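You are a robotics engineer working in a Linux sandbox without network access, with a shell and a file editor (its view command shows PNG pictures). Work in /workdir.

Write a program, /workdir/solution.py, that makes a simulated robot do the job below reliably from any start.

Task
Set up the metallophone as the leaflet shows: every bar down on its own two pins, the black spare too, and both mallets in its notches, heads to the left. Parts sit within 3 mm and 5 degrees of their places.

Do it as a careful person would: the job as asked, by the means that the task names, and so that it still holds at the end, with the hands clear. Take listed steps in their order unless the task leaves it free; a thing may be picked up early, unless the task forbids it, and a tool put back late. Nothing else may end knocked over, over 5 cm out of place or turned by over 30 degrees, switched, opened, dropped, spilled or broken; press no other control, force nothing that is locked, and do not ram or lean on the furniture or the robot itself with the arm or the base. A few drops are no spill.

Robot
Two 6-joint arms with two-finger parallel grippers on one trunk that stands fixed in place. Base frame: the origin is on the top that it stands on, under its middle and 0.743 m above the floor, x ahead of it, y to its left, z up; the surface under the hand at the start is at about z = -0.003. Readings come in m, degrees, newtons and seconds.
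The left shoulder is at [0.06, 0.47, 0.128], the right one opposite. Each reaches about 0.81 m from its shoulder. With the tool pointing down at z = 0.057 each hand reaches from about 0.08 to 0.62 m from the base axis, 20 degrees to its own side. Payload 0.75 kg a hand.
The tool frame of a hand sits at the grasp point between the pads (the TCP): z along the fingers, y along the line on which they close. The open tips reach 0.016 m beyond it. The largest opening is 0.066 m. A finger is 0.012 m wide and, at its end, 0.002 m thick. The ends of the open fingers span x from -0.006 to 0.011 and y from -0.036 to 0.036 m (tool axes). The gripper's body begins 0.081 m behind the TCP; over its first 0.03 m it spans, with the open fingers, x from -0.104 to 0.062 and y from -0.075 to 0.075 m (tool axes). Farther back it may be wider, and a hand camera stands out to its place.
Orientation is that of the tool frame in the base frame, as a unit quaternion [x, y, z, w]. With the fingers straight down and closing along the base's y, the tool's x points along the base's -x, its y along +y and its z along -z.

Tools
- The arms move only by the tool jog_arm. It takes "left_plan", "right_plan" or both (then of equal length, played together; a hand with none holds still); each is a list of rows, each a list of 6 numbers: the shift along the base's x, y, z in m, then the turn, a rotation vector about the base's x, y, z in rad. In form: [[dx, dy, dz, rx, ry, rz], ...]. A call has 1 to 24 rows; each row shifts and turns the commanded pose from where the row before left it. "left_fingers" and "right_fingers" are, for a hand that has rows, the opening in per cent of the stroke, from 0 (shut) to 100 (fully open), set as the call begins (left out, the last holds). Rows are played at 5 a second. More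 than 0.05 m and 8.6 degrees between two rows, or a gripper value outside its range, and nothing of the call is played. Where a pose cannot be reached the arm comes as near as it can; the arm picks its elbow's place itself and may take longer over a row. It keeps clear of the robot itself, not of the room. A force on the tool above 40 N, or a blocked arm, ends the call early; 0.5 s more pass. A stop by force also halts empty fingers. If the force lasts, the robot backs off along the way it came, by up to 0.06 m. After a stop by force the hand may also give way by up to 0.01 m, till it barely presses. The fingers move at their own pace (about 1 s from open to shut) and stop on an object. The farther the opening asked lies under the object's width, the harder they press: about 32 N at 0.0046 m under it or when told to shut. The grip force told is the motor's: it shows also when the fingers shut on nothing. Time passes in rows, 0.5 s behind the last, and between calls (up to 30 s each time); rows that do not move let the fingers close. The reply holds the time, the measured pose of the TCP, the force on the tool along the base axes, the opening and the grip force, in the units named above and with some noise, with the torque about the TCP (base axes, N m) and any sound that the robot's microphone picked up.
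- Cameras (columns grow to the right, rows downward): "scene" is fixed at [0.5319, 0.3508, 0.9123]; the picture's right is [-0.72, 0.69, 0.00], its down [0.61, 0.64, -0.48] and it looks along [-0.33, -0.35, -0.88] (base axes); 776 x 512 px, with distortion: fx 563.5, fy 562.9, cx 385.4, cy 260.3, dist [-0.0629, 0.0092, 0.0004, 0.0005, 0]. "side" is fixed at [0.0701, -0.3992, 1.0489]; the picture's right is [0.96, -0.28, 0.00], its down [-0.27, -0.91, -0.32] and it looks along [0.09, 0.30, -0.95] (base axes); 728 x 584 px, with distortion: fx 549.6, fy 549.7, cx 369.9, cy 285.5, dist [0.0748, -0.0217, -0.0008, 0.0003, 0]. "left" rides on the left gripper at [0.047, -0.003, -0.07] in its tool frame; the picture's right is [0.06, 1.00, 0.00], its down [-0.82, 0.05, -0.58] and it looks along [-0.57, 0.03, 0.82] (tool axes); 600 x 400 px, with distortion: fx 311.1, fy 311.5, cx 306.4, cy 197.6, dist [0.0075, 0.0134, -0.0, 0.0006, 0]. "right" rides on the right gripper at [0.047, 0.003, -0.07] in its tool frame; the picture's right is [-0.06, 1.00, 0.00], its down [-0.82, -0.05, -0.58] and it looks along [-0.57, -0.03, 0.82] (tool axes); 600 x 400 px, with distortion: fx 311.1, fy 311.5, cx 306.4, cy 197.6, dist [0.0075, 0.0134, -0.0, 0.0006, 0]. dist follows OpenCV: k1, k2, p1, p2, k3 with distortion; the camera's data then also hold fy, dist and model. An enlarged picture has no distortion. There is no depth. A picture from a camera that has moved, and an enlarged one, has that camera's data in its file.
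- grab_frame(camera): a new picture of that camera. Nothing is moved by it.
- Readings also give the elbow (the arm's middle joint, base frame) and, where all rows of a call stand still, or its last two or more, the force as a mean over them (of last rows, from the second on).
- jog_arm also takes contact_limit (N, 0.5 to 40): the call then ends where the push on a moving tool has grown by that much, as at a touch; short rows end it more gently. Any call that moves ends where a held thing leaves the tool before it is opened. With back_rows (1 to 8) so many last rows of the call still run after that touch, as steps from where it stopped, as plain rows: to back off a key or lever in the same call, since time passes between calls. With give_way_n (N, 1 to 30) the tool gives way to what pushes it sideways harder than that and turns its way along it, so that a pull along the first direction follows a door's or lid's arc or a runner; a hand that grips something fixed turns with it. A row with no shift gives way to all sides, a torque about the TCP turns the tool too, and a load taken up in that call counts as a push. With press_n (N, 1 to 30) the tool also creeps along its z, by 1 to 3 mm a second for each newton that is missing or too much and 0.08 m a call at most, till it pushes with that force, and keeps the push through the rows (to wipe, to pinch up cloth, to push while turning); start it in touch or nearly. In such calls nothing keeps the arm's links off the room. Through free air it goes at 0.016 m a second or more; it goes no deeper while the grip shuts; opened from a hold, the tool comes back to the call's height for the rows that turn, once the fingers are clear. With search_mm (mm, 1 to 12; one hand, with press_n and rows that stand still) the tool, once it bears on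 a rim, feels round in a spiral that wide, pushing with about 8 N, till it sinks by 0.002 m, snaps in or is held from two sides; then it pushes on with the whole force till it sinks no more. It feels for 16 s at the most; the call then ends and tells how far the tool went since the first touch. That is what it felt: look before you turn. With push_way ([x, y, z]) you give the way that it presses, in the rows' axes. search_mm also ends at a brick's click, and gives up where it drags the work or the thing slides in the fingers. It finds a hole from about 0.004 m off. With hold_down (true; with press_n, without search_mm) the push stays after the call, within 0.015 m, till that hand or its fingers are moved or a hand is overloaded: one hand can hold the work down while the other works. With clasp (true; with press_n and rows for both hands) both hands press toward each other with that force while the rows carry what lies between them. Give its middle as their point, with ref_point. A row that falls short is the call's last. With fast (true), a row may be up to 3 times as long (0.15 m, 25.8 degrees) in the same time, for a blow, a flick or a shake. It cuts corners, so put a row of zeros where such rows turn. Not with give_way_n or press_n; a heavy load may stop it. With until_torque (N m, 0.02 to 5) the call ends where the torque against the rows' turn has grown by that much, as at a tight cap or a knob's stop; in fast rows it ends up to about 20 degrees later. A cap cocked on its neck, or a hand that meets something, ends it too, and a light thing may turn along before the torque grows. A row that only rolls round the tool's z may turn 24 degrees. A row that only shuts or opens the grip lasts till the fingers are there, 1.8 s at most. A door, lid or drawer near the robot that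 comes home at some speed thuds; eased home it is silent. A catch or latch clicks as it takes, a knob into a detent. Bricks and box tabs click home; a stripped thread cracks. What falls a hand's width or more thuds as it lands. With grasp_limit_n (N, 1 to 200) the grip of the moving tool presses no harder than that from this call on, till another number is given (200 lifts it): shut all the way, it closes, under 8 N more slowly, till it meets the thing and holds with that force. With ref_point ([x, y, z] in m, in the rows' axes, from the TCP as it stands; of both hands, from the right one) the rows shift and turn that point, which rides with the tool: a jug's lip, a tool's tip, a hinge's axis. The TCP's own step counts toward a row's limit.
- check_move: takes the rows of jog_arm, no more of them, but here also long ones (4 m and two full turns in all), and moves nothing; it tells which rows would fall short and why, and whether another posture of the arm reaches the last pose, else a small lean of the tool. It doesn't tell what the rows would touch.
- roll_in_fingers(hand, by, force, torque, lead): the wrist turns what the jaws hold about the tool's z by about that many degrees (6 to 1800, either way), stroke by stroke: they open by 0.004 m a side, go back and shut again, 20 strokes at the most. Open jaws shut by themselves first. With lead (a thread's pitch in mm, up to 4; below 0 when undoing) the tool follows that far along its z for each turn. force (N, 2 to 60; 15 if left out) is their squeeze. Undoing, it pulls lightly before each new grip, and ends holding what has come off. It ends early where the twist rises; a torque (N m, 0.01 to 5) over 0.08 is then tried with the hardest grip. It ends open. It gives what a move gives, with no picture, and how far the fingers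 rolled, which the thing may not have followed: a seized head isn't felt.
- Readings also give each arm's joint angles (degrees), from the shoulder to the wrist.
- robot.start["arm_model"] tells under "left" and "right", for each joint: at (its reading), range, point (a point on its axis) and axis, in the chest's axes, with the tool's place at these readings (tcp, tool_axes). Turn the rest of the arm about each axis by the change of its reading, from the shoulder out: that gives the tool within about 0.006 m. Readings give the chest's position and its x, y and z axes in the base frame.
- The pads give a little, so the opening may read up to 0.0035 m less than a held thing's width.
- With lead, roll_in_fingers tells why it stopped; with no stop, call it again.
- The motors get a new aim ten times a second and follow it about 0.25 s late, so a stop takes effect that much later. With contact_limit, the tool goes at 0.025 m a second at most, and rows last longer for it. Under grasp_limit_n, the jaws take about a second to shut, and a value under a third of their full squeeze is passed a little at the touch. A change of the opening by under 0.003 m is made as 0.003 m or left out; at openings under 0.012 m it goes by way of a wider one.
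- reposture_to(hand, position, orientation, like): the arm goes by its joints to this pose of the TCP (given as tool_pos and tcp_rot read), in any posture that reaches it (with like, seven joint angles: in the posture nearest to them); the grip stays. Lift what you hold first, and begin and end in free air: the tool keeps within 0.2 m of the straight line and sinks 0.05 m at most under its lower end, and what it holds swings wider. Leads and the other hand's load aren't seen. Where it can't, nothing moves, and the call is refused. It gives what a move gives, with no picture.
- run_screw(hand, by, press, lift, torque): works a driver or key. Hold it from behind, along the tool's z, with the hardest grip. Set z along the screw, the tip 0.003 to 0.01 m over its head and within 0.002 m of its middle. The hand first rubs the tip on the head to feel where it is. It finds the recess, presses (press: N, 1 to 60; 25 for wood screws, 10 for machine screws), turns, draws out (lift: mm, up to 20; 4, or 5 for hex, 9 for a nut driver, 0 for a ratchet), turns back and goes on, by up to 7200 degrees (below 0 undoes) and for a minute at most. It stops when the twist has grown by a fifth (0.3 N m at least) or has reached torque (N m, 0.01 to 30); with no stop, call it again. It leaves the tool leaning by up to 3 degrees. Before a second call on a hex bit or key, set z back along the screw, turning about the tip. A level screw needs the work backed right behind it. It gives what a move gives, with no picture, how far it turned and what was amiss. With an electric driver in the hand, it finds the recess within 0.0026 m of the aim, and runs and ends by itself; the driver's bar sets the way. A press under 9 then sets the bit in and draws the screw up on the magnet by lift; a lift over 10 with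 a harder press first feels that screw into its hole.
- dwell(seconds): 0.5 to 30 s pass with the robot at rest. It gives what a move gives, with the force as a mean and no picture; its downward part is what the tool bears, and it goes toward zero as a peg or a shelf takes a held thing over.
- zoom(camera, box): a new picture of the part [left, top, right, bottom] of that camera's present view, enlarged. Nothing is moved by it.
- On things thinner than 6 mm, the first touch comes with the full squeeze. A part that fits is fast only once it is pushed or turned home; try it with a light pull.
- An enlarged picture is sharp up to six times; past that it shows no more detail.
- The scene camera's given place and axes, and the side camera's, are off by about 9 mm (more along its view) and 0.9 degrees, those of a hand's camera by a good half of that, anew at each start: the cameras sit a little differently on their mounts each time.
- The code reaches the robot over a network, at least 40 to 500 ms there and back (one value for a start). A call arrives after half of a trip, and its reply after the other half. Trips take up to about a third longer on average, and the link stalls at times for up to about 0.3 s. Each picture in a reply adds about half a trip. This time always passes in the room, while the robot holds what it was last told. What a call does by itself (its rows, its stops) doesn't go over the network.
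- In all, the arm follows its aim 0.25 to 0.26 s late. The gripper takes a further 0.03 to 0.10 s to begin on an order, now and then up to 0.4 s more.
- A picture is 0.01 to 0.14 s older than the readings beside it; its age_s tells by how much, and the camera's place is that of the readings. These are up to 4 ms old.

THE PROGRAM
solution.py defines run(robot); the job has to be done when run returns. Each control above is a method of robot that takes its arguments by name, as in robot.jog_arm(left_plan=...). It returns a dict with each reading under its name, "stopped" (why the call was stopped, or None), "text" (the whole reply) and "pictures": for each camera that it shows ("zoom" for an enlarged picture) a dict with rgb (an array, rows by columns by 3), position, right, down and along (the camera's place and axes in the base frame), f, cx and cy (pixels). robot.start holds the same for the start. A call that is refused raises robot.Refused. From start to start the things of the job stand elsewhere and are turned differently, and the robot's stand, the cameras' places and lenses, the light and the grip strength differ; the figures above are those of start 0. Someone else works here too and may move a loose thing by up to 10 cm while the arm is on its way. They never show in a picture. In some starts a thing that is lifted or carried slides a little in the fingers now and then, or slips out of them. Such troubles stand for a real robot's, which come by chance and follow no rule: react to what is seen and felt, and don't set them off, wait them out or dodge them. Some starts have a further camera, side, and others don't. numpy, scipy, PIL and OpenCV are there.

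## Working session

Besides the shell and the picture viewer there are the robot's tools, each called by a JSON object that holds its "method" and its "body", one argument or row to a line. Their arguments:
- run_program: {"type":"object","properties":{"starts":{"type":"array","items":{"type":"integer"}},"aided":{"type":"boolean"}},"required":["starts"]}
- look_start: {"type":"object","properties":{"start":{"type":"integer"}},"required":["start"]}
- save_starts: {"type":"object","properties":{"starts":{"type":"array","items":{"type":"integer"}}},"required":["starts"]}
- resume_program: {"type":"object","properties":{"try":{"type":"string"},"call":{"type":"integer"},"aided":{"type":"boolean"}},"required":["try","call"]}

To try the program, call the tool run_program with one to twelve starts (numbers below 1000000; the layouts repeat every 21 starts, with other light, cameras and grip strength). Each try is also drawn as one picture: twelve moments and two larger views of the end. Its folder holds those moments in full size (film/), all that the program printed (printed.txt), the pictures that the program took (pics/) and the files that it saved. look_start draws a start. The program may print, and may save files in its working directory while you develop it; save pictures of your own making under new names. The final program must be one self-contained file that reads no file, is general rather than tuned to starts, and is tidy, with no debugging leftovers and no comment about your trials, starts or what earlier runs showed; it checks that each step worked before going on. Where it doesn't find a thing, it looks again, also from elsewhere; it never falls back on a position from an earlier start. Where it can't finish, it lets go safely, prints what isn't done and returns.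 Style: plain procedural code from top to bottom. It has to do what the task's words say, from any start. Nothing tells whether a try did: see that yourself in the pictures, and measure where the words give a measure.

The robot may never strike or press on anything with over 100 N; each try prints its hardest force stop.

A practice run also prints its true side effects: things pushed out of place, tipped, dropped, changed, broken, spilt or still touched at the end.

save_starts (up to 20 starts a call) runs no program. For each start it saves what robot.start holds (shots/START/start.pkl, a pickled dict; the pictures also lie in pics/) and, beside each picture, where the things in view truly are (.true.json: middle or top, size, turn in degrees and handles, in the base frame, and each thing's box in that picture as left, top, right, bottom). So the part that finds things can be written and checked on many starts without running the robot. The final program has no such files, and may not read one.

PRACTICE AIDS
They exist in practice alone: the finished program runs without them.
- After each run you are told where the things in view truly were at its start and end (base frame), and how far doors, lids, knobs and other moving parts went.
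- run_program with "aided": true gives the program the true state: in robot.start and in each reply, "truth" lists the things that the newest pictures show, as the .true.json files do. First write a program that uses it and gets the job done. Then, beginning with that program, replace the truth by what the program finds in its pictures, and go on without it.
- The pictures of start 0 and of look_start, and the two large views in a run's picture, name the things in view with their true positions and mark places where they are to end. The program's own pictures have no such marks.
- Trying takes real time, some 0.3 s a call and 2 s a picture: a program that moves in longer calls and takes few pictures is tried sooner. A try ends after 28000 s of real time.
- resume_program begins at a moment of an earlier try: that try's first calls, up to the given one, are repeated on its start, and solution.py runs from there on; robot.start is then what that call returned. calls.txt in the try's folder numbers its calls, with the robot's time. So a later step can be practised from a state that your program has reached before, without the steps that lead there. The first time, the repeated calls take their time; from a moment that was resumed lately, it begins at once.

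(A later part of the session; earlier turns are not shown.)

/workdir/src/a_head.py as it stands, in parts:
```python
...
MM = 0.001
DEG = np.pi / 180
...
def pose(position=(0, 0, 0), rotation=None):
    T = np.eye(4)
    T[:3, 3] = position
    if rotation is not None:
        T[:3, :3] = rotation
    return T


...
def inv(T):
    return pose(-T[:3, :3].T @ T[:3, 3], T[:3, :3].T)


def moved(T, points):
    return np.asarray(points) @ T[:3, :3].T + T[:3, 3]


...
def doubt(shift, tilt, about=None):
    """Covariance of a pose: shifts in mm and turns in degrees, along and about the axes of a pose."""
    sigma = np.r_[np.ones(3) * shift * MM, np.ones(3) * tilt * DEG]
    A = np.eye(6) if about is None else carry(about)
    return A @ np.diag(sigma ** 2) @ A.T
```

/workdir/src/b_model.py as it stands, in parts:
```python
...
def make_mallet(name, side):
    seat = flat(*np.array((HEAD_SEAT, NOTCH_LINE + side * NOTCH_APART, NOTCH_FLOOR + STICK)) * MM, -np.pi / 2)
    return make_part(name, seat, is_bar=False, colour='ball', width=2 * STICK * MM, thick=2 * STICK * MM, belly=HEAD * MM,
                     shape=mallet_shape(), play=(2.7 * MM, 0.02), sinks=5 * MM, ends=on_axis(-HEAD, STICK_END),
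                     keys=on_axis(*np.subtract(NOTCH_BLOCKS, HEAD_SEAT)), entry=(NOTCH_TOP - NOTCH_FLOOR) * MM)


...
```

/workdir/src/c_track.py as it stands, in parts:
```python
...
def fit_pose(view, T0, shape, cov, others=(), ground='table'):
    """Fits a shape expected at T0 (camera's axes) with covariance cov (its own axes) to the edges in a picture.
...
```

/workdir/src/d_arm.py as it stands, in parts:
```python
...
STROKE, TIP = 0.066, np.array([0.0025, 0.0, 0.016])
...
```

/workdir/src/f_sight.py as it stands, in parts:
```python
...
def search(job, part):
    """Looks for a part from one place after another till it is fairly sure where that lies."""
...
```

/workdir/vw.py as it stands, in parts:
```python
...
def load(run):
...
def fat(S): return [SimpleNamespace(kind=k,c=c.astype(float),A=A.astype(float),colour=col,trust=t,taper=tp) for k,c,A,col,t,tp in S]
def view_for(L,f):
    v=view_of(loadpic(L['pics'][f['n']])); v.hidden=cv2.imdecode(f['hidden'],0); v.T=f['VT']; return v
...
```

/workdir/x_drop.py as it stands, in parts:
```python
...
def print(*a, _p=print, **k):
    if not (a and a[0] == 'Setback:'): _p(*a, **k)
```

```bash
cd /workdir && cat > pv.py <<'E'
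import pickle, glob, re, sys, numpy as np
np.set_printoptions(suppress=True, precision=1, linewidth=220)
for d in sorted(glob.glob('runs/0[234][0-9]_*')):
    if int(d[5:8]) < 26: continue
    try: L = pickle.load(open(d + '/log.pkl', 'rb'))
    except Exception as e: continue
    lines = open(d + '/trace.txt').read().split('\n')
    cur = None; mal = False; out = []; plan = ''; tip = ''
    for l in lines:
        w = l.split()
        if len(w) < 3: continue
        if '========' in l: mal = 'mallet' in l and 'advance' in l
        if not mal: continue
        if w[2] == 'plan': plan = ' '.join(w[3:4] + w[8:14])
        if w[2] == 'tip': tip = re.search(r'\[(.*)\]', l).group(1)
        if w[2] == 'grasp': cur = dict(call=w[0], fits=[], grips=[]); out.append(cur)
        if cur is not None and w[2].startswith('fit#'): last = int(w[2][4:]); 
        if cur is not None and w[2] == 'grip':
            cur.setdefault('plan', plan); cur.setdefault('tip', tip)
            f = L['fits'][last]; cur['fits'].append(f); cur['grips'].append((np.array(re.search(r'\[(.*)\]', l).group(1).split(), float), float(w[-1])))
    for c in out:
        if not c['fits']: continue
        a0 = c['fits'][0]['T0'][:3, 1]
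        ang = [np.degrees(np.arctan2(f['T'][2, 1], f['T'][1, 1]) - np.arctan2(a0[2], a0[1])) for f in c['fits']]
        gf = [m[2][c['plan'].split()[0] + '_grip_force'] for m in L['moves'] if m[0] <= c['fits'][0]['n']][-1]
        print(d[5:].replace('_start', ':'), c['call'], c['plan'][0], c['plan'].split(' ', 1)[1].replace('place ', 'p').replace('open ', 'o').replace('lean ', 'l'), 'tip', np.array(c['tip'].split(), float), 'w', c['grips'][0][1], 'F', gf, 'ang', np.round(ang[:7]).astype(int))
E
python3 pv.py | sed 's/  */ /g'
```

```text
026:26 573 r p126 o27 l0 tip [ -0.3 125.2 -6.6] w 3.6 F 23.8 ang [0 0 0 0]
026:26 598 r p104 o20 l0 tip [ -0.9 103.8 -6.5] w 5.5 F 24.2 ang [-1 -1 -1 -1]
026:26 643 r p104 o27 l0 tip [ 0.4 102.5 -4.8] w 5.5 F 24.0 ang [-1 0 0 1]
026:28 800 l p82 o27 l10 tip [ 0.5 84.6 -4.2] w 5.6 F 21.8 ang [2 2 2 2]
026:28 868 r p104 o12 l12 tip [ -1.6 106.4 -5.9] w 5.6 F 21.8 ang [-1 -1 -1 0]
026:34 717 r p126 o27 l16 tip [ -2.2 124.8 -4.9] w 5.3 F 32.7 ang [0 0 0 0 2 3 3]
026:34 769 r p104 o12 l12 tip [ -1.2 104.9 -4.5] w 3.1 F 33.2 ang [ 0 0 -1]
026:36 730 r p104 o15 l0 tip [ -0.1 102.5 -5.8] w 5.4 F 32.3 ang [ 0 -1 -6 -7 -7 -7 -12]
026:36 766 r p126 o20 l0 tip [ 2.6 124.6 -5.2] w 5.4 F 33.3 ang [ 0 -1 -1 -1 -1 -1 -6]
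026:36 821 r p104 o12 l0 tip [ -0.4 105.6 -4.6] w 5.0 F 33.6 ang [ 0 -1 -1 -5 -6 -5 -5]
026:36 859 r p104 o12 l0 tip [ 1.3 103.1 -6.5] w 5.0 F 33.1 ang [-1 -1 -5]
026:40 791 r p148 o12 l0 tip [ 1.3 148.2 -3.8] w 5.5 F 26.0 ang [0 0 0 0]
026:40 815 r p104 o27 l0 tip [ -1.8 105.7 -5.1] w 5.5 F 26.2 ang [ 0 31]
026:40 843 r p126 o12 l0 tip [ 2.5 126.7 -6.9] w 5.5 F 25.9 ang [-2 -2 -2 -2 -2 -2 -2]
027:27 488 r p126 o27 l0 tip [ 0.8 126.7 -4. ] w 5.0 F 32.7 ang [0 0 0 2]
027:27 512 r p104 o27 l0 tip [ 0.5 103.6 -5.7] w 5.3 F 33.0 ang [0 0 0]
027:29 437 r p126 o27 l16 tip [ -0.9 123.6 -4.7] w 5.2 F 33.0 ang [-1 -1 -1 -1]
027:29 462 r p148 o27 l16 tip [ -3.2 149.2 -5.8] w 5.2 F 32.5 ang [ 0 -1 -1 -1]
027:31 475 l p104 o27 l12 tip [ -2.1 103.3 -4.6] w 5.1 F 28.1 ang [-1 -1 -1 -1]
027:31 500 l p104 o27 l12 tip [ -1.5 102.3 -6. ] w 5.5 F 27.8 ang [0 0 1]
027:32 505 r p148 o20 l26 tip [ -0.9 147.7 -6.6] w 5.3 F 33.0 ang [0 0 0 2]
027:32 543 r p148 o27 l26 tip [ -2.6 145.8 -5.4] w 3.8 F 33.1 ang [0 0 0 0 1]
027:35 508 r p126 o27 l12 tip [ -3.3 125.6 -5.2] w 5.1 F 27.9 ang [1 0 0 0]
027:35 533 r p104 o27 l12 tip [ -2. 103.8 -5.5] w 5.1 F 28.4 ang [0 0 0 0]
027:38 457 l p104 o27 l16 tip [ -1.6 103.6 -6.5] w 5.5 F 25.0 ang [3 3 5]
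027:38 479 l p104 o27 l12 tip [ -0.8 102.2 -7.4] w 5.2 F 25.0 ang [-2 -1 -1 -1 0]
027:39 468 r p126 o27 l12 tip [ -2.6 124.8 -4. ] w 5.3 F 32.7 ang [ 0 -1 -1 -1]
027:39 493 r p126 o27 l16 tip [ -1.7 122.6 -7. ] w 5.3 F 32.6 ang [-2 -2 -2 -2 -2]
029:21 782 r p104 o27 l12 tip [ -0.9 104.2 -4.6] w 5.1 F 33.0 ang [-1 0 0 0 0]
029:21 831 r p126 o12 l10 tip [ -0.8 127.8 -5.4] w 5.3 F 33.0 ang [-1 39 2 -1]
029:22 1203 r p104 o27 l12 tip [ -0. 104.7 -5. ] w 5.3 F 33.3 ang [-1 -1 -1 -1]
029:22 1259 r p82 o15 l0 tip [ 0.9 81.8 -7.6] w 4.9 F 32.7 ang [0 0 0 0]
029:23 926 l p126 o12 l10 tip [ 0.2 126.4 -4.7] w 5.2 F 28.2 ang [0 0 0]
029:23 989 l p82 o27 l10 tip [ 0.4 81.9 -6.1] w 5.0 F 28.1 ang [1 1 1 1]
029:24 830 l p104 o27 l0 tip [ -0.9 103.4 -6.4] w 5.3 F 32.8 ang [0 0 0 0]
029:24 889 l p104 o27 l0 tip [ 0.5 99.1 -7.7] w 5.3 F 33.2 ang [-1 -1 0 0]
029:29 755 l p82 o27 l0 tip [-1.3 82.5 -3.7] w 5.2 F 32.6 ang [-12 -12 -12 -12 -12]
029:29 808 l p104 o12 l0 tip [ -0.9 100. -6.5] w 5.2 F 33.2 ang [1 1 1 2]
029:35 1102 r p126 o27 l0 tip [ -0.6 125.3 -3.7] w 5.4 F 28.0 ang [ 0 -1 -1 0]
029:35 1164 r p126 o15 l0 tip [ -0.2 125.1 -6.6] w 5.1 F 27.9 ang [-2 -2 -1]
033:13 947 r p126 o12 l20 tip [ 1.2 122.8 -5.3] w 5.3 F 33.3 ang [-3 -3 -3 -3]
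033:13 994 r p104 o27 l12 tip [ -3. 105.6 -4.8] w 5.3 F 33.2 ang [0 0 0 0]
033:15 790 r p104 o27 l0 tip [ -2.7 104.7 -2.8] w 5.0 F 32.4 ang [-1 -1 -1 -1 0]
033:15 838 r p104 o27 l0 tip [ -3.6 102.4 -3.6] w 5.3 F 33.5 ang [-1 -1 -1 -1 0 0 0]
033:19 1133 r p104 o27 l0 tip [ -4. 102.2 -5.1] w 5.2 F 27.9 ang [-1 0 0 -1]
033:19 1180 r p104 o27 l0 tip [ -0. 105.4 -3.5] w 5.4 F 27.8 ang [-1 -1 0 -1]
033:20 907 r p148 o27 l0 tip [ -2.8 149.1 -5.9] w 5.0 F 33.0 ang [0 0 0 0 0 0 0]
033:20 966 r p148 o12 l20 tip [ 0.7 144.1 -1. ] w 5.3 F 33.2 ang [ 0 0 0 0 0 -3]
033:7 1033 r p148 o27 l10 tip [ 0.2 148.1 -5.5] w 5.5 F 32.8 ang [-12 -5 -4 -4 -3]
037:100 859 l p148 o12 l0 tip [ -0.6 147.3 -6.1] w 5.1 F 32.2 ang [-4 -4 -4 -4]
037:100 952 l p148 o12 l0 tip [ -1. 146.4 -4.5] w 5.3 F 32.1 ang [-2 2 3 1]
037:101 842 l p104 o20 l0 tip [ -1.6 105.1 -3.8] w 5.4 F 33.2 ang [0 0 0]
037:101 915 l p104 o12 l12 tip [ -0.4 104.3 -4.6] w 5.4 F 33.7 ang [-1 -1 -1 -1]
037:102 802 r p104 o20 l0 tip [ -2. 104. -5.4] w 5.3 F 32.9 ang [0 0 0 0]
037:105 753 r p126 o27 l12 tip [ -2.7 125.8 -4.4] w 5.3 F 26.1 ang [0 0 0 0]
037:105 836 r p104 o12 l10 tip [ 0.5 101.2 -5.7] w 5.4 F 25.5 ang [-1 -1 0]
037:109 802 r p104 o27 l0 tip [ -0.2 105.3 -4.3] w 5.5 F 27.1 ang [0 0 0 0]
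037:109 864 r p104 o27 l26 tip [-1.4 99.1 -3.7] w 5.2 F 26.7 ang [0 0 0 0 0]
037:111 676 r p60 o27 l10 tip [ 1.1 62.5 -6.4] w 5.1 F 24.9 ang [0 0 0 0]
037:111 737 r p60 o27 l0 tip [ -2.1 42.2 -11.2] w 5.1 F 25.1 ang [0 0 0 0 0 0 0]
037:111 868 r p126 o12 l0 tip [ 1.5 125.2 -3.7] w 5.1 F 25.1 ang [-4 -4 -4 -4]
037:117 816 r p60 o20 l10 tip [ 0.1 33.9 -11.6] w 5.1 F 32.8 ang [ 0 0 0 0 0 -1 -1]
037:117 877 r p148 o12 l0 tip [ 1. 148. -6.5] w 5.4 F 33.9 ang [-1 -2 -2]
037:117 942 r p126 o27 l12 tip [ -1.9 127. -6.1] w 5.4 F 33.2 ang [0 1 1 1]
038:102 709 r p126 o12 l0 tip [ 0.1 124.8 -6.4] w 5.3 F 32.8 ang [-11 -11 -11 -11]
038:102 736 r p126 o27 l12 tip [ -2.6 126.2 -4.6] w 5.0 F 33.2 ang [0 0 0 0]
039:103 477 r p60 o12 l0 tip [-1.2 61.1 -5. ] w 5.3 F 32.9 ang [0 0 0 0]
039:103 528 r p104 o15 l0 tip [ 1.5 104.9 -6. ] w 5.3 F 32.6 ang [-1 -1 0 0 0 -1]
039:104 489 r p126 o27 l12 tip [ -1.2 134.7 -2. ] w 5.6 F 24.3 ang [-1 0 0 2 2 2 3]
039:104 593 r p82 o27 l0 tip [ 0.6 82.1 -7.8] w 5.3 F 24.0 ang [0 0 0 0]
039:106 503 r p104 o15 l0 tip [ 0.3 103.5 -4.8] w 5.3 F 26.8 ang [2 3 4 5 5]
039:106 604 r p104 o27 l24 tip [ -1.2 105.9 -5.4] w 5.3 F 27.4 ang [-1 -3 -3 -3]
039:107 448 l p82 o12 l0 tip [ 0.5 83.7 -6.6] w 5.2 F 21.4 ang [ 0 -2 -2 -2 -9 -9 -9]
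039:107 534 r p104 o27 l0 tip [ -0.4 103.5 -5.3] w 5.6 F 20.9 ang [-1 0 0 0]
039:107 643 l p104 o27 l10 tip [ -3.1 103.3 -4. ] w 5.2 F 20.7 ang [0 0 0 0]
039:108 640 l p104 o27 l0 tip [ -0.9 105.4 -3.4] w 5.4 F 30.9 ang [0 0 0 0 0]
039:108 789 l p82 o27 l0 tip [-1.3 80.1 -4.7] w 5.4 F 30.7 ang [ 0 0 0 0 -1 0 -1]
039:110 553 r p82 o12 l0 tip [ 0.5 82.1 -5.4] w 5.0 F 33.0 ang [0 0 0 0]
039:110 580 r p170 o12 l10 tip [ 0.6 170. -6.2] w 5.3 F 33.3 ang [-1 -2 -2 -2]
040:42 446 r p104 o27 l12 tip [ -2. 104.7 -4.4] w 5.2 F 32.3 ang [2 2 2 2]
040:42 471 r p126 o27 l12 tip [ 0.2 125.7 -7.5] w 5.4 F 31.9 ang [-1 -1 0 1]
040:43 474 r p126 o27 l12 tip [ 0.6 124.4 -4.8] w 5.3 F 33.4 ang [ 2 3 6 10 16 14 18]
040:43 511 r p104 o12 l24 tip [ -1.7 104.9 -10.1] w 5.0 F 33.3 ang [-2 -2 -2 -2 -1]
040:43 542 r p104 o20 l12 tip [ -0.5 104.3 -5. ] w 5.3 F 33.1 ang [0 0 0 0]
040:44 459 l p82 o27 l0 tip [-1.9 82. -3.6] w 5.3 F 30.6 ang [-1 -1 -1 0]
040:44 486 l p104 o27 l16 tip [ -2.8 105.5 -4.2] w 5.3 F 30.5 ang [-1 0 0 0]
040:45 475 l p104 o27 l12 tip [ -0.3 102.2 -5.5] w 5.1 F 33.3 ang [0 0 0 1]
040:45 502 l p104 o27 l24 tip [ -1. 101.2 -6.7] w 3.1 F 33.3 ang [-1 -1 -1 -1 -1 -1]
040:46 484 r p126 o27 l16 tip [ -1.3 124. -4.1] w 5.4 F 24.2 ang [-3 -2 -2 -2]
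040:46 524 r p104 o12 l26 tip [ -2. 98.2 -10.7] w 5.0 F 24.0 ang [-1 -1 -1 1]
040:47 457 r p104 o27 l0 tip [ -0. 102.3 -5.7] w 5.4 F 32.6 ang [0 0 0 1]
040:47 482 r p126 o27 l0 tip [ 0.1 126. -5.1] w 5.4 F 33.2 ang [ 5 6 6 6 7 10 10]
040:47 524 r p104 o12 l0 tip [ 0.3 102.4 -10.3] w 5.4 F 33.1 ang [15 21 29 38]
040:47 593 r p82 o12 l0 tip [ 0.4 82.6 -8.9] w 2.7 F 33.1 ang [0 0 0]
040:48 449 r p104 o27 l0 tip [ -0.4 105.5 -7.1] w 5.4 F 33.4 ang [-1 0 0 -1]
040:48 474 r p104 o27 l0 tip [ 1.3 103.8 -7.6] w 5.4 F 33.0 ang [-1 -1 -1 -1 -1]
040:49 471 r p126 o27 l16 tip [ -1.5 124.4 -5.7] w 5.0 F 33.3 ang [-1 -1 -1 0]
040:49 498 r p148 o27 l16 tip [ -3.1 149.7 -3.9] w 5.4 F 33.4 ang [-1 -1 -1 -1]
040:50 428 r p126 o27 l16 tip [ -1.1 125. -7.1] w 5.0 F 32.6 ang [ 0 -1 -1 -1]
040:50 453 r p148 o27 l16 tip [ -0.4 146.1 -4. ] w 5.3 F 31.8 ang [-1 -1 -1 -2]
040:51 410 l p82 o27 l16 tip [-1.2 81.8 -4.3] w 5.1 F 33.0 ang [0 0 0 0 0 1]
040:51 443 l p82 o27 l24 tip [-1.6 80.9 -5.5] w 5.3 F 32.8 ang [ 0 3 5 6 8 10 10]
```

```bash
cd /workdir && cat vw.py; cat ed.py; sed -n 1,267p src/c_track.py
```

```text
from dev import *
def load(run):
    run=str(run); a,_,b=run.partition(':'); d=sorted(glob.glob(f'/workdir/runs/{int(a):03d}_'+('start'+b if b else '*')))[0]
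    L=pickle.load(open(d+'/log.pkl','rb')); L['dir']=d
    L['pics']={}
    calls=open(d+'/calls.txt').read().splitlines(); L['calls']=calls
    files=sorted(f for f in glob.glob(d+'/pics/*.png') if not os.path.basename(f).startswith('000_'))
    files.sort(key=lambda f:int(os.path.basename(f).split('_')[0]))
    jogs={m[0] for m in L['moves']}; last=L.get('last') or max([f['n'] for f in L['fits']]+list(jogs))
    ns=[n for n in range(L.get('first',0)+1,last+1) if n not in jogs]
    if L.get('first'): files=files[max(len(files)-len(ns),0):]
    L['pics']=dict(zip(ns,files)); L['nfiles']=(len(ns),len(files))
    return L
def fat(S): return [SimpleNamespace(kind=k,c=c.astype(float),A=A.astype(float),colour=col,trust=t,taper=tp) for k,c,A,col,t,tp in S]
def view_for(L,f):
    v=view_of(loadpic(L['pics'][f['n']])); v.hidden=cv2.imdecode(f['hidden'],0); v.T=f['VT']; return v
def refit(L,k,**kw):
    f=L['fits'][k]; v=view_for(L,f)
    return v,fit_pose(v,kw.get('T0',f['T0']),fat(f['shape']),kw.get('cov',f['cov']),fat(f['others']),kw.get('ground',f['ground']))
def logged(L,k,T=None):
    f=L['fits'][k]; v=view_for(L,f)
    T=f['T'] if T is None else T; sh,ot=fat(f['shape']),fat(f['others'])
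    return v,refine_pose(v,T,T,np.eye(6)*1e-14,lambda X:edge_points(v,X,sh,ot,f['ground']))
if __name__=='__main__':
    L=load(sys.argv[1]); cols=int(sys.argv[2]); sc=float(sys.argv[3]); ims=[]
    for a in sys.argv[4:]:
        if a[0]=='p':
            v=view_of(loadpic(L['pics'][int(a[1:])])); ims.append(draw(v,[],sc,1.3,a)); continue
        R=[logged(L,int(k)) for k in a.split('+')]
        ims.append(draw(R[0][0],[r[1] for r in R],sc,1.3,' '.join('#%s %s %.2f'%(k,L['fits'][int(k)]['what'],L['fits'][int(k)]['support']) for k in a.split('+'))))
    if os.environ.get('CROP'):
        a,b,c,d=(int(int(v)*sc) for v in os.environ['CROP'].split(',')); ims=[i[b:d,a:c] for i in ims]
    sheet(ims,cols); print(L['nfiles'])
def sub(f,a,b,n=1):
    f='/workdir/src/'+[x for x in __import__('os').listdir('/workdir/src') if x.startswith(f+'_')][0]
    s=open(f).read(); assert s.count(a)>=1,(f,a); open(f,'w').write(s.replace(a,b) if n==0 else s.replace(a,b,n))
def redo(f,name,text):
    f='/workdir/src/'+[x for x in __import__('os').listdir('/workdir/src') if x.startswith(f+'_')][0]
    s=open(f).read(); a=s.index('\ndef '+name+'(')+1; b=s.find('\n\n\n',a); b=len(s)-1 if b<0 else b
    open(f,'w').write(s[:a]+text.strip('\n')+s[b:] if text else s[:a-3]+s[b:])


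# ---------------------------------------------------------------- fitting shapes to a picture

OPPONENT = np.array([[0.2, 0.2, 0.2], [0.707, -0.707, 0.0], [0.408, 0.408, -0.816]], np.float32)
PALER = np.float32(0.58 * np.eye(3) + 0.14)
BOX_EDGES = np.array([np.roll([[[0, 0, 1], [a, 0, 0], [0, b, 0]]], k, axis=2)[0]
                      for k in range(3) for a in (-1, 1) for b in (-1, 1)], float)


def tone(rgb):
    """Brightness and two hue axes; differences of these don't depend on exposure or colour cast."""
    return np.log(np.asarray(rgb, np.float32) + 14) @ OPPONENT.T


def view_of(picture):
    """A picture with its camera; pale holds the tones of its colours mixed with grey, in which grain shows less."""
    R = Rotation.from_matrix(np.array([picture['right'], picture['down'], picture['along']]).T).as_matrix()
    rgb = np.asarray(picture['rgb'], np.float32)
    return SimpleNamespace(T=pose(picture['position'], R), rgb=rgb, tone=tone(rgb), pale=tone(rgb @ PALER),
                           f=np.array([picture['f'], picture.get('fy', picture['f'])]),
                           centre=np.array([picture['cx'], picture['cy']]),
                           dist=np.array(picture.get('dist', np.zeros(5))), size=np.array(rgb.shape[1::-1]),
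                           hidden=np.zeros(rgb.shape[:2], np.uint8))


def project(view, points):
    """Pixels of points given in the camera's axes."""
    depth = np.maximum(points[..., 2], 0.005)
    x, y = np.clip(points[..., 0] / depth, -2, 2), np.clip(points[..., 1] / depth, -2, 2)
    k1, k2, p1, p2, k3, fx, fy, cx, cy = np.r_[view.dist, view.f, view.centre].tolist()
    r2 = np.minimum(x * x + y * y, 2.0)
    gain = 1 + r2 * (k1 + r2 * (k2 + r2 * k3)) + 2 * (p1 * y + p2 * x)
    return np.stack([(x * gain + p2 * r2) * fx + cx, (y * gain + p1 * r2) * fy + cy], -1)


def sample(image, pixels):
    """An image's values at an array of pixels with two or more dimensions."""
    grid = pixels.reshape(pixels.shape[0], -1, 2).astype(np.float32)
    values = cv2.remap(image, grid, None, cv2.INTER_LINEAR, borderMode=cv2.BORDER_REPLICATE)
    return values.reshape(pixels.shape[:-1] + image.shape[2:])


def in_sight(view, pixels, margin=3):
    (width, height), x, y = view.size, pixels[..., 0], pixels[..., 1]
    inside = (x > margin) & (y > margin) & (x < width - 1 - margin) & (y < height - 1 - margin)
    return inside & (view.hidden[(y * inside + 0.5).astype(int), (x * inside + 0.5).astype(int)] == 0)


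def outline(s):
    """The edges of a solid given in the camera's axes: rows of start, end, outward way, and whether it is a crease."""
    if s.kind == 'box':
        along, one, two = (BOX_EDGES[:, k] @ s.A.T for k in range(3))
        middle = s.c + one + two
        normals = [unit(BOX_EDGES[:, k] @ np.linalg.inv(s.A)) for k in (1, 2)]
        front = [dot(n, unit(middle)) < -0.02 for n in normals]
        out = np.where(front[0][:, None], two, one)
        keep = front[0] | front[1]
        return (middle - along)[keep], (middle + along)[keep], unit(out)[keep], (front[0] & front[1])[keep]
    radius, axis = norm(s.A[:, 0]), s.A[:, 2]
    if s.kind == 'line':
        return (s.c - axis)[None], (s.c + axis)[None], unit(s.A.T[:1]), np.zeros(1, bool)
    if s.kind == 'rod':
        across = unit(np.cross(axis, s.c))
        out = np.array([across, -across])
        return s.c - axis + out * radius, s.c + axis + out * radius * s.taper, out, np.zeros(2, bool)
    if s.kind == 'ball':
        a = unit(np.cross(s.c, [0.3, 1, 0]))
        b = unit(np.cross(s.c, a))
        radius /= np.sqrt(max(1 - (radius / norm(s.c)) ** 2, 0.1))
    else:
        a, b = unit(s.A[:, 0]), unit(s.A[:, 1])
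    angle = np.linspace(0, 2 * np.pi, 17)[:, None]
    ring = np.cos(angle) * a + np.sin(angle) * b
    out = unit(ring[1:] + ring[:-1]) * (1 if s.kind == 'ball' else -1)
    ring = s.c + ring * radius * 1.015
    start, end = ring[:-1], ring[1:]
    if s.kind == 'hole':
        lower = (start + end) / 2 - axis
        shows = norm(lower * (s.c @ axis / (lower @ axis))[:, None] - s.c) < 0.75 * radius
        start, end, out = np.r_[start, start[shows] - axis], np.r_[end, end[shows] - axis], np.r_[out, out[shows]]
    return start, end, out, np.zeros(len(out), bool)


def first_hit(solids, rays, skip):
    """For rays from the camera: the solid that each meets first (-1 for none), and at what multiple of its length."""
    best, which = np.full(len(rays), np.inf), np.full(len(rays), -1)
    for k, s in enumerate(solids):
        if s.kind in ('hole', 'line'):
            continue
        B = np.linalg.inv(s.A * ([0.85, 0.85, 1] if s.kind == 'rod' else 0.8 if s.kind == 'ball' else 1))
        origin, way = -B @ s.c[:, None], B @ rays.T + 1e-12
        a, b = (-1 - origin) / way, (1 - origin) / way
        near, far = np.minimum(a, b).max(0), np.maximum(a, b).min(0)
        hit = (near < far) & (near > 0) & (near < best) & (skip != k)
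        for hole in solids[k + 1:k + 3]:
            if hole.kind == 'hole':
                hit[hit] = norm(rays[hit] * near[hit, None] - hole.c) > norm(hole.A[:, 0])
        best[hit], which[hit] = near[hit], k
    return which, best


def edge_points(view, T, shape, others, ground):
    """Points on the visible edges of a shape at T (camera's axes), with the change of tone expected across each."""
    solids = placed(shape, T) + list(others)
    rows = []
    for k, s in enumerate(solids[:len(shape)]):
        if s.trust > 0 and not (s.kind == 'hole' and s.A[:, 2] @ s.c > 0):
            edges = outline(s)
            rows.append(np.c_[edges + (np.full(len(edges[0]), k),)])
    rows = np.concatenate(rows)
    start, end = rows[:, 0:3], rows[:, 3:6]
    span = norm(end - start) * view.f[0] / np.maximum((start[:, 2] + end[:, 2]) / 2, 0.06) / 5
    count = np.clip(np.round(span), 1, 150).astype(int)
    index = np.repeat(np.arange(len(rows)), count)
    share = (np.arange(len(index)) - np.repeat(np.cumsum(count) - count, count) + 0.5) / count[index]
    points = start[index] + share[:, None] * (end - start)[index]
    pixels = project(view, points)
    keep = in_sight(view, pixels) & (points[:, 2] > 0.02)
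    points, pixels, index = points[keep], pixels[keep], index[keep]
    along, out, crease, owner = unit(end - start)[index], rows[index, 6:9], rows[index, 9] > 0, rows[index, 10].astype(int)
    tangent = project(view, points + along * MM) - pixels
    normal = unit(tangent[:, ::-1] * [1, -1])
    normal *= np.sign(np.sum(normal * (project(view, points + out * MM) - pixels), 1) + 1e-12)[:, None]
    step = np.c_[normal * points[:, 2:] / view.f * 1.5, np.zeros(len(points))]
    is_hole = np.array([s.kind == 'hole' for s in solids])[owner]
    skip = np.where(is_hole, np.where(np.array([s.kind == 'box' for s in solids])[owner - 1], owner - 1, owner - 2), owner)
    _, inner = first_hit(solids, points - step, skip)
    behind, outer = first_hit(solids, points + step, skip)
    tones = tone([COLOURS[s.colour] for s in solids] + [COLOURS[ground]])
    change = tones[behind] - tones[owner]
    free = is_hole | np.array([s.colour == 'stick' for s in solids])[owner]
    glossy = np.array([s.colour in GLOSSY for s in solids])[owner]
    plain = ~free & (crease | (norm(change) < 0.05))
    weight = np.array([s.trust for s in solids])[owner] * np.clip(span / count, 0.2, 1)[index]
    slack = 1 - 1.5 * MM / norm(points)
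    keep = (inner > slack) & (outer > 1 - 4 * MM / norm(points)) & (norm(tangent) > 0.15 * view.f[0] * MM / points[:, 2])
    keep &= ~plain | (np.array([s.colour == 'wood' for s in solids])[owner])
    change[plain] = [1, 0, 0]
    return SimpleNamespace(points=points[keep], pixels=pixels[keep], normal=normal[keep], change=unit(change[keep]),
                           plain=plain[keep], anyhow=np.float32(np.where(free, 0.8, 0.5 * glossy)[keep]),
                           long=norm(end - start)[index][keep] > 0.05, owner=owner[keep],
                           weight=(weight * np.where(plain, 0.4, 1))[keep])


def some_of(edges, chosen):
    return SimpleNamespace(**{key: value[chosen] for key, value in vars(edges).items()})


def agreement(steps, edges):
    """How well tone steps (points, ..., 3) match those expected; a crease may step either way, some edges anyhow."""
    shape = (-1,) + (1,) * (steps.ndim - 2)
    size, along = norm(steps), dot(steps, edges.change.reshape(shape + (3,)))
    along = np.where(edges.plain.reshape(shape), np.abs(along), np.maximum(along, 0))
    return np.maximum(edges.anyhow.reshape(shape) * size, along * along / (size + 1e-6))


def find_edges(view, edges, reach):
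    """For each edge point: how far along its normal the matching edge lies in the picture, and how clear it is.

    Tones tell which edge it is; the plain pixel values tell where, since blur doesn't shift their steepest place.
    """
    offsets = np.arange(-reach - 2, reach + 2.01, 0.5)
    line = edges.pixels[:, None] + offsets[:, None] * edges.normal[:, None]
    side = edges.normal[:, None, ::-1] * [1, -1]
    profile = sum(sample(view.rgb, line + k * side) for k in (-1.5, -0.5, 0.5, 1.5)) / 4
    profile = (profile[:, :-2] + profile[:, 1:-1] + profile[:, 2:]) / 3
    steps = tone(profile[:, 4:]) - tone(profile[:, :-4])
    match, offsets = agreement(steps, edges), offsets[3:-3]
    steep = match * norm(profile[:, 4:] - profile[:, :-4]) / (norm(steps) + 1e-6)
    peak = (steep[:, 1:-1] >= steep[:, 2:]) & (steep[:, 1:-1] > steep[:, :-2])
    merit = peak * np.sqrt(match[:, 1:-1]) * np.exp(-0.5 * (offsets[1:-1] / reach) ** 2)
    at, row = merit.argmax(1) + 1, np.arange(len(match))
    before, top, after = steep[row, at - 1], steep[row, at], steep[row, at + 1]
    fine = np.clip(0.25 * (before - after) / np.minimum(before - 2 * top + after, -1e-9), -0.25, 0.25)
    return offsets[at] + fine, np.clip((match[row, at] - 0.015) / 0.06, 0, 1) * (merit.max(1) > 0)


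def edge_slopes(view, T, edges):
    """How far each edge point goes along its normal (pixels) for a twist of the shape in its own axes."""
    x, y, z = edges.points.T
    n = edges.normal * view.f
    pull = np.c_[n[:, 0] / z, n[:, 1] / z, -(n[:, 0] * x + n[:, 1] * y) / z ** 2] @ T[:3, :3]
    return np.c_[pull, np.cross(moved(inv(T), edges.points), pull)]


def search_pose(view, T, cov, edges, widest):
    """Tries many poses around T, narrowing in on the one at which the picture supports these edges best."""
    if len(edges.points) < 8:
        return T
    random = np.random.default_rng(0)
    edges = some_of(edges, random.permutation(len(edges.points))[:260])
    local = moved(inv(T), edges.points)
    pivot = pose(local.mean(0))
    prior = carry(inv(pivot)) @ cov @ carry(inv(pivot)).T
    slopes, local, stiff = edge_slopes(view, T @ pivot, edges), local - local.mean(0), np.linalg.inv(prior)
    trials = random.multivariate_normal(np.zeros(6), prior * 1.5, min(900000 // len(local), 9000))
    trials[0] = 0
    blur = np.clip(np.sqrt(np.mean(np.sum(slopes @ prior * slopes, 1))) / 4, 1.2, widest)
    while True:
        soft = cv2.GaussianBlur(view.tone, (0, 0), blur * 0.7)
        R = T[:3, :3] @ turn(trials[:, 3:])
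        points = (local @ R.reshape(-1, 3).T).reshape(len(local), -1, 3) + moved(T @ pivot, trials[:, :3])
        pixels, step = project(view, np.float32(points)), np.float32(edges.normal[:, None] * blur)
        match = agreement(sample(soft, pixels + step) - sample(soft, pixels - step), edges)
        match = np.where(in_sight(view, pixels, 0), match / (match + 0.1), 0.15)
        score = edges.weight @ match / edges.weight.sum() - 0.002 * np.sum(trials @ stiff * trials, 1)
        best = trials[np.argsort(-score)[:30]]
        if blur < 1.2:
            return T @ pivot @ twist(best[0]) @ inv(pivot)
        blur *= 0.7
        near = np.linalg.inv(slopes.T @ slopes / len(slopes) / (1.5 * blur) ** 2 + stiff * 4)
        trials = np.r_[best, np.repeat(best, 30, 0) + random.multivariate_normal(np.zeros(6), near, 900)]


def refine_pose(view, T, T0, cov, edges_at):
    """Draws a shape from T onto the nearest edges. support is the share of them that show, off the way from T0 in sigmas."""
    stiff = np.linalg.inv(cov)
    for reach in (4.0, 3.0, 2.0, 2.0):
        edges = edges_at(T)
        if len(edges.points) < 8:
            return SimpleNamespace(T=T0, support=0.0, count=0, off=0.0)
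        gap, clear = find_edges(view, edges, reach)
        slopes, so_far, d = edge_slopes(view, T, edges), twist_of(inv(T0) @ T), np.zeros(6)
        for _ in range(4):
            weight = edges.weight * clear / (1 + ((gap - slopes @ d) / (0.3 * reach)) ** 2) ** 2
            d = np.linalg.solve((slopes.T * weight) @ slopes + stiff, (slopes.T * weight) @ gap - stiff @ so_far)
        T = T @ twist(d)
    good, firm, so_far = clear * (np.abs(gap - slopes @ d) < 1.2), edges.weight * ~edges.plain, twist_of(inv(T0) @ T)
    return SimpleNamespace(T=T, support=firm @ good / (firm.sum() + 1e-9), count=firm @ good, edges=edges, good=good,
                           off=np.sqrt(so_far @ stiff @ so_far), lines=slopes[edges.long])


def merit_of(fit):
    return fit.support - 0.002 * fit.off ** 2


def fit_pose(view, T0, shape, cov, others=(), ground='table'):
    """Fits a shape expected at T0 (camera's axes) with covariance cov (its own axes) to the edges in a picture.

    A second search keeps the long edges where the first one has put them and looks for the small features alone.
    """
    def edges_at(T):
        return edge_points(view, T, shape, others, ground)

    first = refine_pose(view, search_pose(view, T0, cov, edges_at(T0), 5.0), T0, cov, edges_at)
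    if first.count < 8:
        return first
    held = first.lines.T @ first.lines / max(len(first.lines), 1) / 0.8 ** 2
    left = np.linalg.inv(held + np.linalg.inv(cov))
    T = T0 @ twist(left @ held @ twist_of(inv(T0) @ first.T))
    edges = edges_at(T)
    second = refine_pose(view, search_pose(view, T, left * 1.5, some_of(edges, ~edges.long), 2.4), T0, cov, edges_at)
    return max(first, second, key=merit_of)


def hide_fingers(view, mount, width):
    """Marks the part of a hand's picture that its fingers and their carriages cover."""
    view.hidden[:] = 0
    for side in (-1, 1):
        outer, inner = FINGER[1] + 2.2 * (FINGER[0] - FINGER[1]), FINGER[3] + 1.8 * (FINGER[4] - FINGER[3])
        finger = np.vstack([outer, FINGER[1:4], inner])
        carriage = np.array([(x, y, z) for x, z in ((27, -41), (0, -55), (22, -55), (0, -80)) for y in (8, 60)]) * MM
        for points in (finger, carriage):
            pixels = project(view, moved(inv(mount), (points + (0, width / 2, 0)) * (1, side, 1)))
            cv2.fillConvexPoly(view.hidden, cv2.convexHull(np.round(pixels).astype(np.int32)), 1)
    view.hidden = cv2.dilate(view.hidden, np.ones((9, 9), np.uint8))
```

```bash
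cd /workdir && cat dev.py | head -30; cat > pv2.py <<'E'
from vw import *
np.set_printoptions(suppress=True, precision=1, linewidth=200)
def chain(run, lo, hi, a):
    L = load(run); mount = L['state']['mounts'][a]
    F = [f for f in L['fits'] if f['what'] == 'ball' and lo <= f['n'] <= hi and f['caller'] == 'sight_load']
    firsts = {}
    for f in F: firsts.setdefault(f['n'], f)
    part = make_mallet('m', 1)
    for mode in ('old', 'tip'):
        T = F[0]['T0']; print(run, mode)
        for n, f in firsts.items():
            v = view_for(L, f); scale = np.sqrt(f['cov'][1, 1]) / 2.5e-3; fits = []
            for wide in (scale, 3, 8):
                shift, tilt = (0.7, 2.5 * wide, min(1.2 * wide, 4)), (3 * wide, max(0.15 * wide ** 2, 0.3), 0.7)
                middle = part.keys.mean(0) * 0.6 if mode == 'old' else moved(inv(mount @ T), TIP) * [0, 1, 0]
                cov = doubt(np.array(shift), np.array(tilt) * [1, 0.01, 1], pose(middle))
                fit = fit_pose(v, T, part.shape, cov, fat(f['others']), 'shade')
                fit.found = fit.support > 0.66 and fit.count > 12 and fit.off < 6
                if fit.found:
                    backing = [fit.good[fit.edges.owner == k] for k in range(2)]
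                    fit.found = all(g.mean() > 0.35 for g in backing if len(g) > 9)
                fits.append(fit)
                if fit.found and fit.support > 0.86: break
            fit = max(fits, key=lambda fit: fit.found + fit.support + 0.05 * (fit is fits[0]))
            if fit.found: T = fit.T
            G = mount @ fit.T
            print('  ', n, 'found' if fit.found else 'LOST', 'sup %.2f n %d' % (fit.support, fit.count), 'tip', moved(inv(G), TIP) / MM, 'pitch %.1f' % (np.arcsin(G[2, 1]) / DEG))
chain('040:43', 486, 499, 1); chain('040:47', 490, 520, 1); chain('040:47', 530, 583, 1); chain('040:51', 443, 479, 0)
E
python3 pv2.py
```

```text
import glob,json,sys,time,pickle,os
from PIL import Image
for f in sorted(glob.glob('/workdir/src/[a-y]_*.py')): exec(compile(open(f).read(),f,'exec'),globals())
np.set_printoptions(suppress=True,linewidth=170,precision=3)
def loadpic(p):
    p=p[:-4] if p.endswith('.png') else p
    j=json.load(open(p+'.json')); j['rgb']=np.array(Image.open(p+'.png').convert('RGB')); return j
def draw(view,fits,scale=2,gain=1.3,label=None):
    im=cv2.resize(np.clip(view.rgb*float(gain),0,255).astype(np.uint8),None,fx=scale,fy=scale,interpolation=cv2.INTER_CUBIC)
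    cs,_=cv2.findContours(cv2.resize(view.hidden,None,fx=scale,fy=scale,interpolation=cv2.INTER_NEAREST),cv2.RETR_LIST,cv2.CHAIN_APPROX_NONE)
    cv2.drawContours(im,cs,-1,(90,90,255),1)
    for f in fits:
        if not hasattr(f,'edges'): continue
        for u,g,pl in zip(f.edges.pixels,f.good,f.edges.plain):
            c=((0,255,255) if pl else (0,255,0)) if g>0.4 else ((255,160,255) if pl else (255,0,0))
            cv2.circle(im,tuple(np.round(((u+0.5)*scale-0.5)*4).astype(int)),4,c,-1,cv2.LINE_AA,2)
    if label: cv2.putText(im,label,(4,14),0,0.5,(255,255,255),1,cv2.LINE_AA)
    return im
def sheet(ims,cols=2,out='/workdir/m0.png'):
    h=max(i.shape[0] for i in ims);w=max(i.shape[1] for i in ims)
    W=np.zeros((h*((len(ims)+cols-1)//cols),w*cols,3),np.uint8)
    for k,i in enumerate(ims): W[(k//cols)*h:(k//cols)*h+i.shape[0],(k%cols)*w:(k%cols)*w+i.shape[1]]=i
    Image.fromarray(W).save(out)
040:43 old
   486 found sup 0.92 n 64 tip [ -1.8 123.9  -7.4] pitch -1.1
   488 found sup 0.94 n 65 tip [ -1.6 124.3  -8.9] pitch -2.9
   490 found sup 0.93 n 64 tip [ -1.8 123.8 -10.5] pitch -4.9
   492 found sup 0.90 n 57 tip [ -3.3 122.5 -13.8] pitch -9.5
   494 found sup 0.87 n 49 tip [ -3.2 120.6 -18.3] pitch -15.3
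   497 found sup 0.88 n 47 tip [ -3.5 121.7 -14.3] pitch -13.7
   499 found sup 0.85 n 43 tip [ -3.2 120.1 -18.6] pitch -19.3
040:43 tip
   486 found sup 0.92 n 64 tip [ -1.4 124.2  -6.2] pitch -0.6
   488 found sup 0.97 n 66 tip [ -1.2 124.8  -6.1] pitch -1.7
   490 found sup 0.96 n 65 tip [ -1.2 124.7  -5.9] pitch -2.9
   492 found sup 0.94 n 58 tip [ -1.2 124.4  -5.6] pitch -5.8
   494 found sup 0.94 n 49 tip [ -1.1 123.9  -5.3] pitch -9.5
   497 found sup 0.95 n 49 tip [ -1.2 123.2  -5.2] pitch -9.5
   499 found sup 0.94 n 48 tip [ -1.  122.9  -4.8] pitch -12.9
040:47 old
   493 found sup 0.89 n 54 tip [ -0.3 122.5 -10.9] pitch -4.0
   495 found sup 0.88 n 58 tip [ -0.3 122.5 -11.3] pitch -4.7
   497 found sup 0.88 n 58 tip [ -0.3 122.7 -11.3] pitch -4.8
   499 found sup 0.89 n 58 tip [ -0.3 122.8 -11.3] pitch -4.8
   501 found sup 0.85 n 55 tip [ -0.6 122.3 -14. ] pitch -8.3
   503 found sup 0.89 n 62 tip [ -0.6 122.5 -14. ] pitch -8.5
   505 found sup 0.88 n 61 tip [ -0.6 122.3 -14. ] pitch -8.5
   507 found sup 0.86 n 58 tip [ -0.9 120.6 -18.3] pitch -14.1
   509 found sup 0.76 n 34 tip [ -0.  119.6 -29.1] pitch -27.0
   511 LOST sup 0.38 n 18 tip [  0.1 120.1 -28.5] pitch -26.2
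   514 LOST sup 0.03 n 1 tip [ -0.4 119.3 -29.7] pitch -27.6
040:47 tip
   493 found sup 0.95 n 59 tip [  0.1 123.1  -6.4] pitch -2.0
   495 found sup 0.90 n 59 tip [  0.  123.3  -6.3] pitch -2.5
   497 found sup 0.90 n 59 tip [  0.  123.3  -6.3] pitch -2.5
   499 found sup 0.91 n 60 tip [  0.  123.4  -6.3] pitch -2.6
   501 found sup 0.90 n 58 tip [  0.1 123.7  -6.2] pitch -4.7
   503 found sup 0.91 n 63 tip [  0.  123.6  -6.1] pitch -4.9
   505 found sup 0.91 n 64 tip [  0.1 123.5  -6.1] pitch -4.9
   507 found sup 0.90 n 61 tip [  0.1 123.2  -5.9] pitch -8.4
   509 found sup 0.83 n 38 tip [  0.  122.   -6.4] pitch -16.2
   511 found sup 0.92 n 32 tip [  0.1 121.1  -9.5] pitch -30.3
   514 found sup 0.95 n 35 tip [  0.2 121.5  -9.8] pitch -29.9
040:47 old
   535 found sup 0.89 n 55 tip [ -0.8 101.2 -14.8] pitch -14.7
   537 found sup 0.87 n 50 tip [ -1.1 100.1 -17.2] pitch -20.3
   539 found sup 0.88 n 43 tip [ -1.5 100.6 -19.7] pitch -28.5
   541 found sup 0.91 n 29 tip [ -1.9  98.8 -21.2] pitch -37.2
   560 LOST sup 0.00 n 0 tip [ -1.9  98.8 -21.2] pitch -37.2
   581 found sup 0.93 n 50 tip [  0.1 142.9 -14.2] pitch -26.5
   583 found sup 0.89 n 46 tip [  0.  143.5 -14.4] pitch -26.7
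040:47 tip
   535 found sup 0.89 n 55 tip [ -0.4 102.1  -9.1] pitch -11.5
   537 found sup 0.91 n 52 tip [ -0.4 101.8  -8.6] pitch -15.6
   539 found sup 0.87 n 41 tip [ -0.4 101.1  -8. ] pitch -21.8
   541 found sup 0.89 n 38 tip [ -0.1 100.3  -4.7] pitch -27.7
   560 found sup 0.95 n 34 tip [  0.  100.6  -3.9] pitch -30.1
   581 found sup 0.93 n 50 tip [  0.1 143.3 -13.8] pitch -26.4
   583 found sup 0.89 n 47 tip [  0.1 143.7 -14.2] pitch -26.7
040:51 old
   456 found sup 0.94 n 38 tip [-1.6 80.8 -5.9] pitch 0.3
   458 found sup 0.93 n 38 tip [-1.5 79.6 -5.8] pitch -2.6
   460 found sup 0.92 n 37 tip [-1.7 78.9 -5.8] pitch -4.5
   462 found sup 0.91 n 35 tip [-1.5 78.4 -5.8] pitch -6.2
   464 found sup 0.93 n 35 tip [-1.4 77.8 -5.8] pitch -8.1
   466 found sup 0.93 n 34 tip [-1.4 77.3 -5.7] pitch -10.0
   468 found sup 0.95 n 35 tip [-2.  77.2 -5.4] pitch -10.2
040:51 tip
   456 found sup 0.94 n 38 tip [-1.6 80.7 -5.9] pitch 0.3
   458 found sup 0.94 n 38 tip [-1.4 79.8 -5.4] pitch -2.3
   460 found sup 0.93 n 37 tip [-1.6 79.2 -5.1] pitch -4.0
   462 found sup 0.91 n 34 tip [-1.2 78.8 -4.9] pitch -5.7
   464 found sup 0.92 n 35 tip [-1.2 78.3 -4.6] pitch -7.5
   466 found sup 0.93 n 34 tip [-1.1 77.9 -4.4] pitch -9.3
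   468 found sup 0.97 n 36 tip [-1.6 77.9 -4.1] pitch -9.4
```

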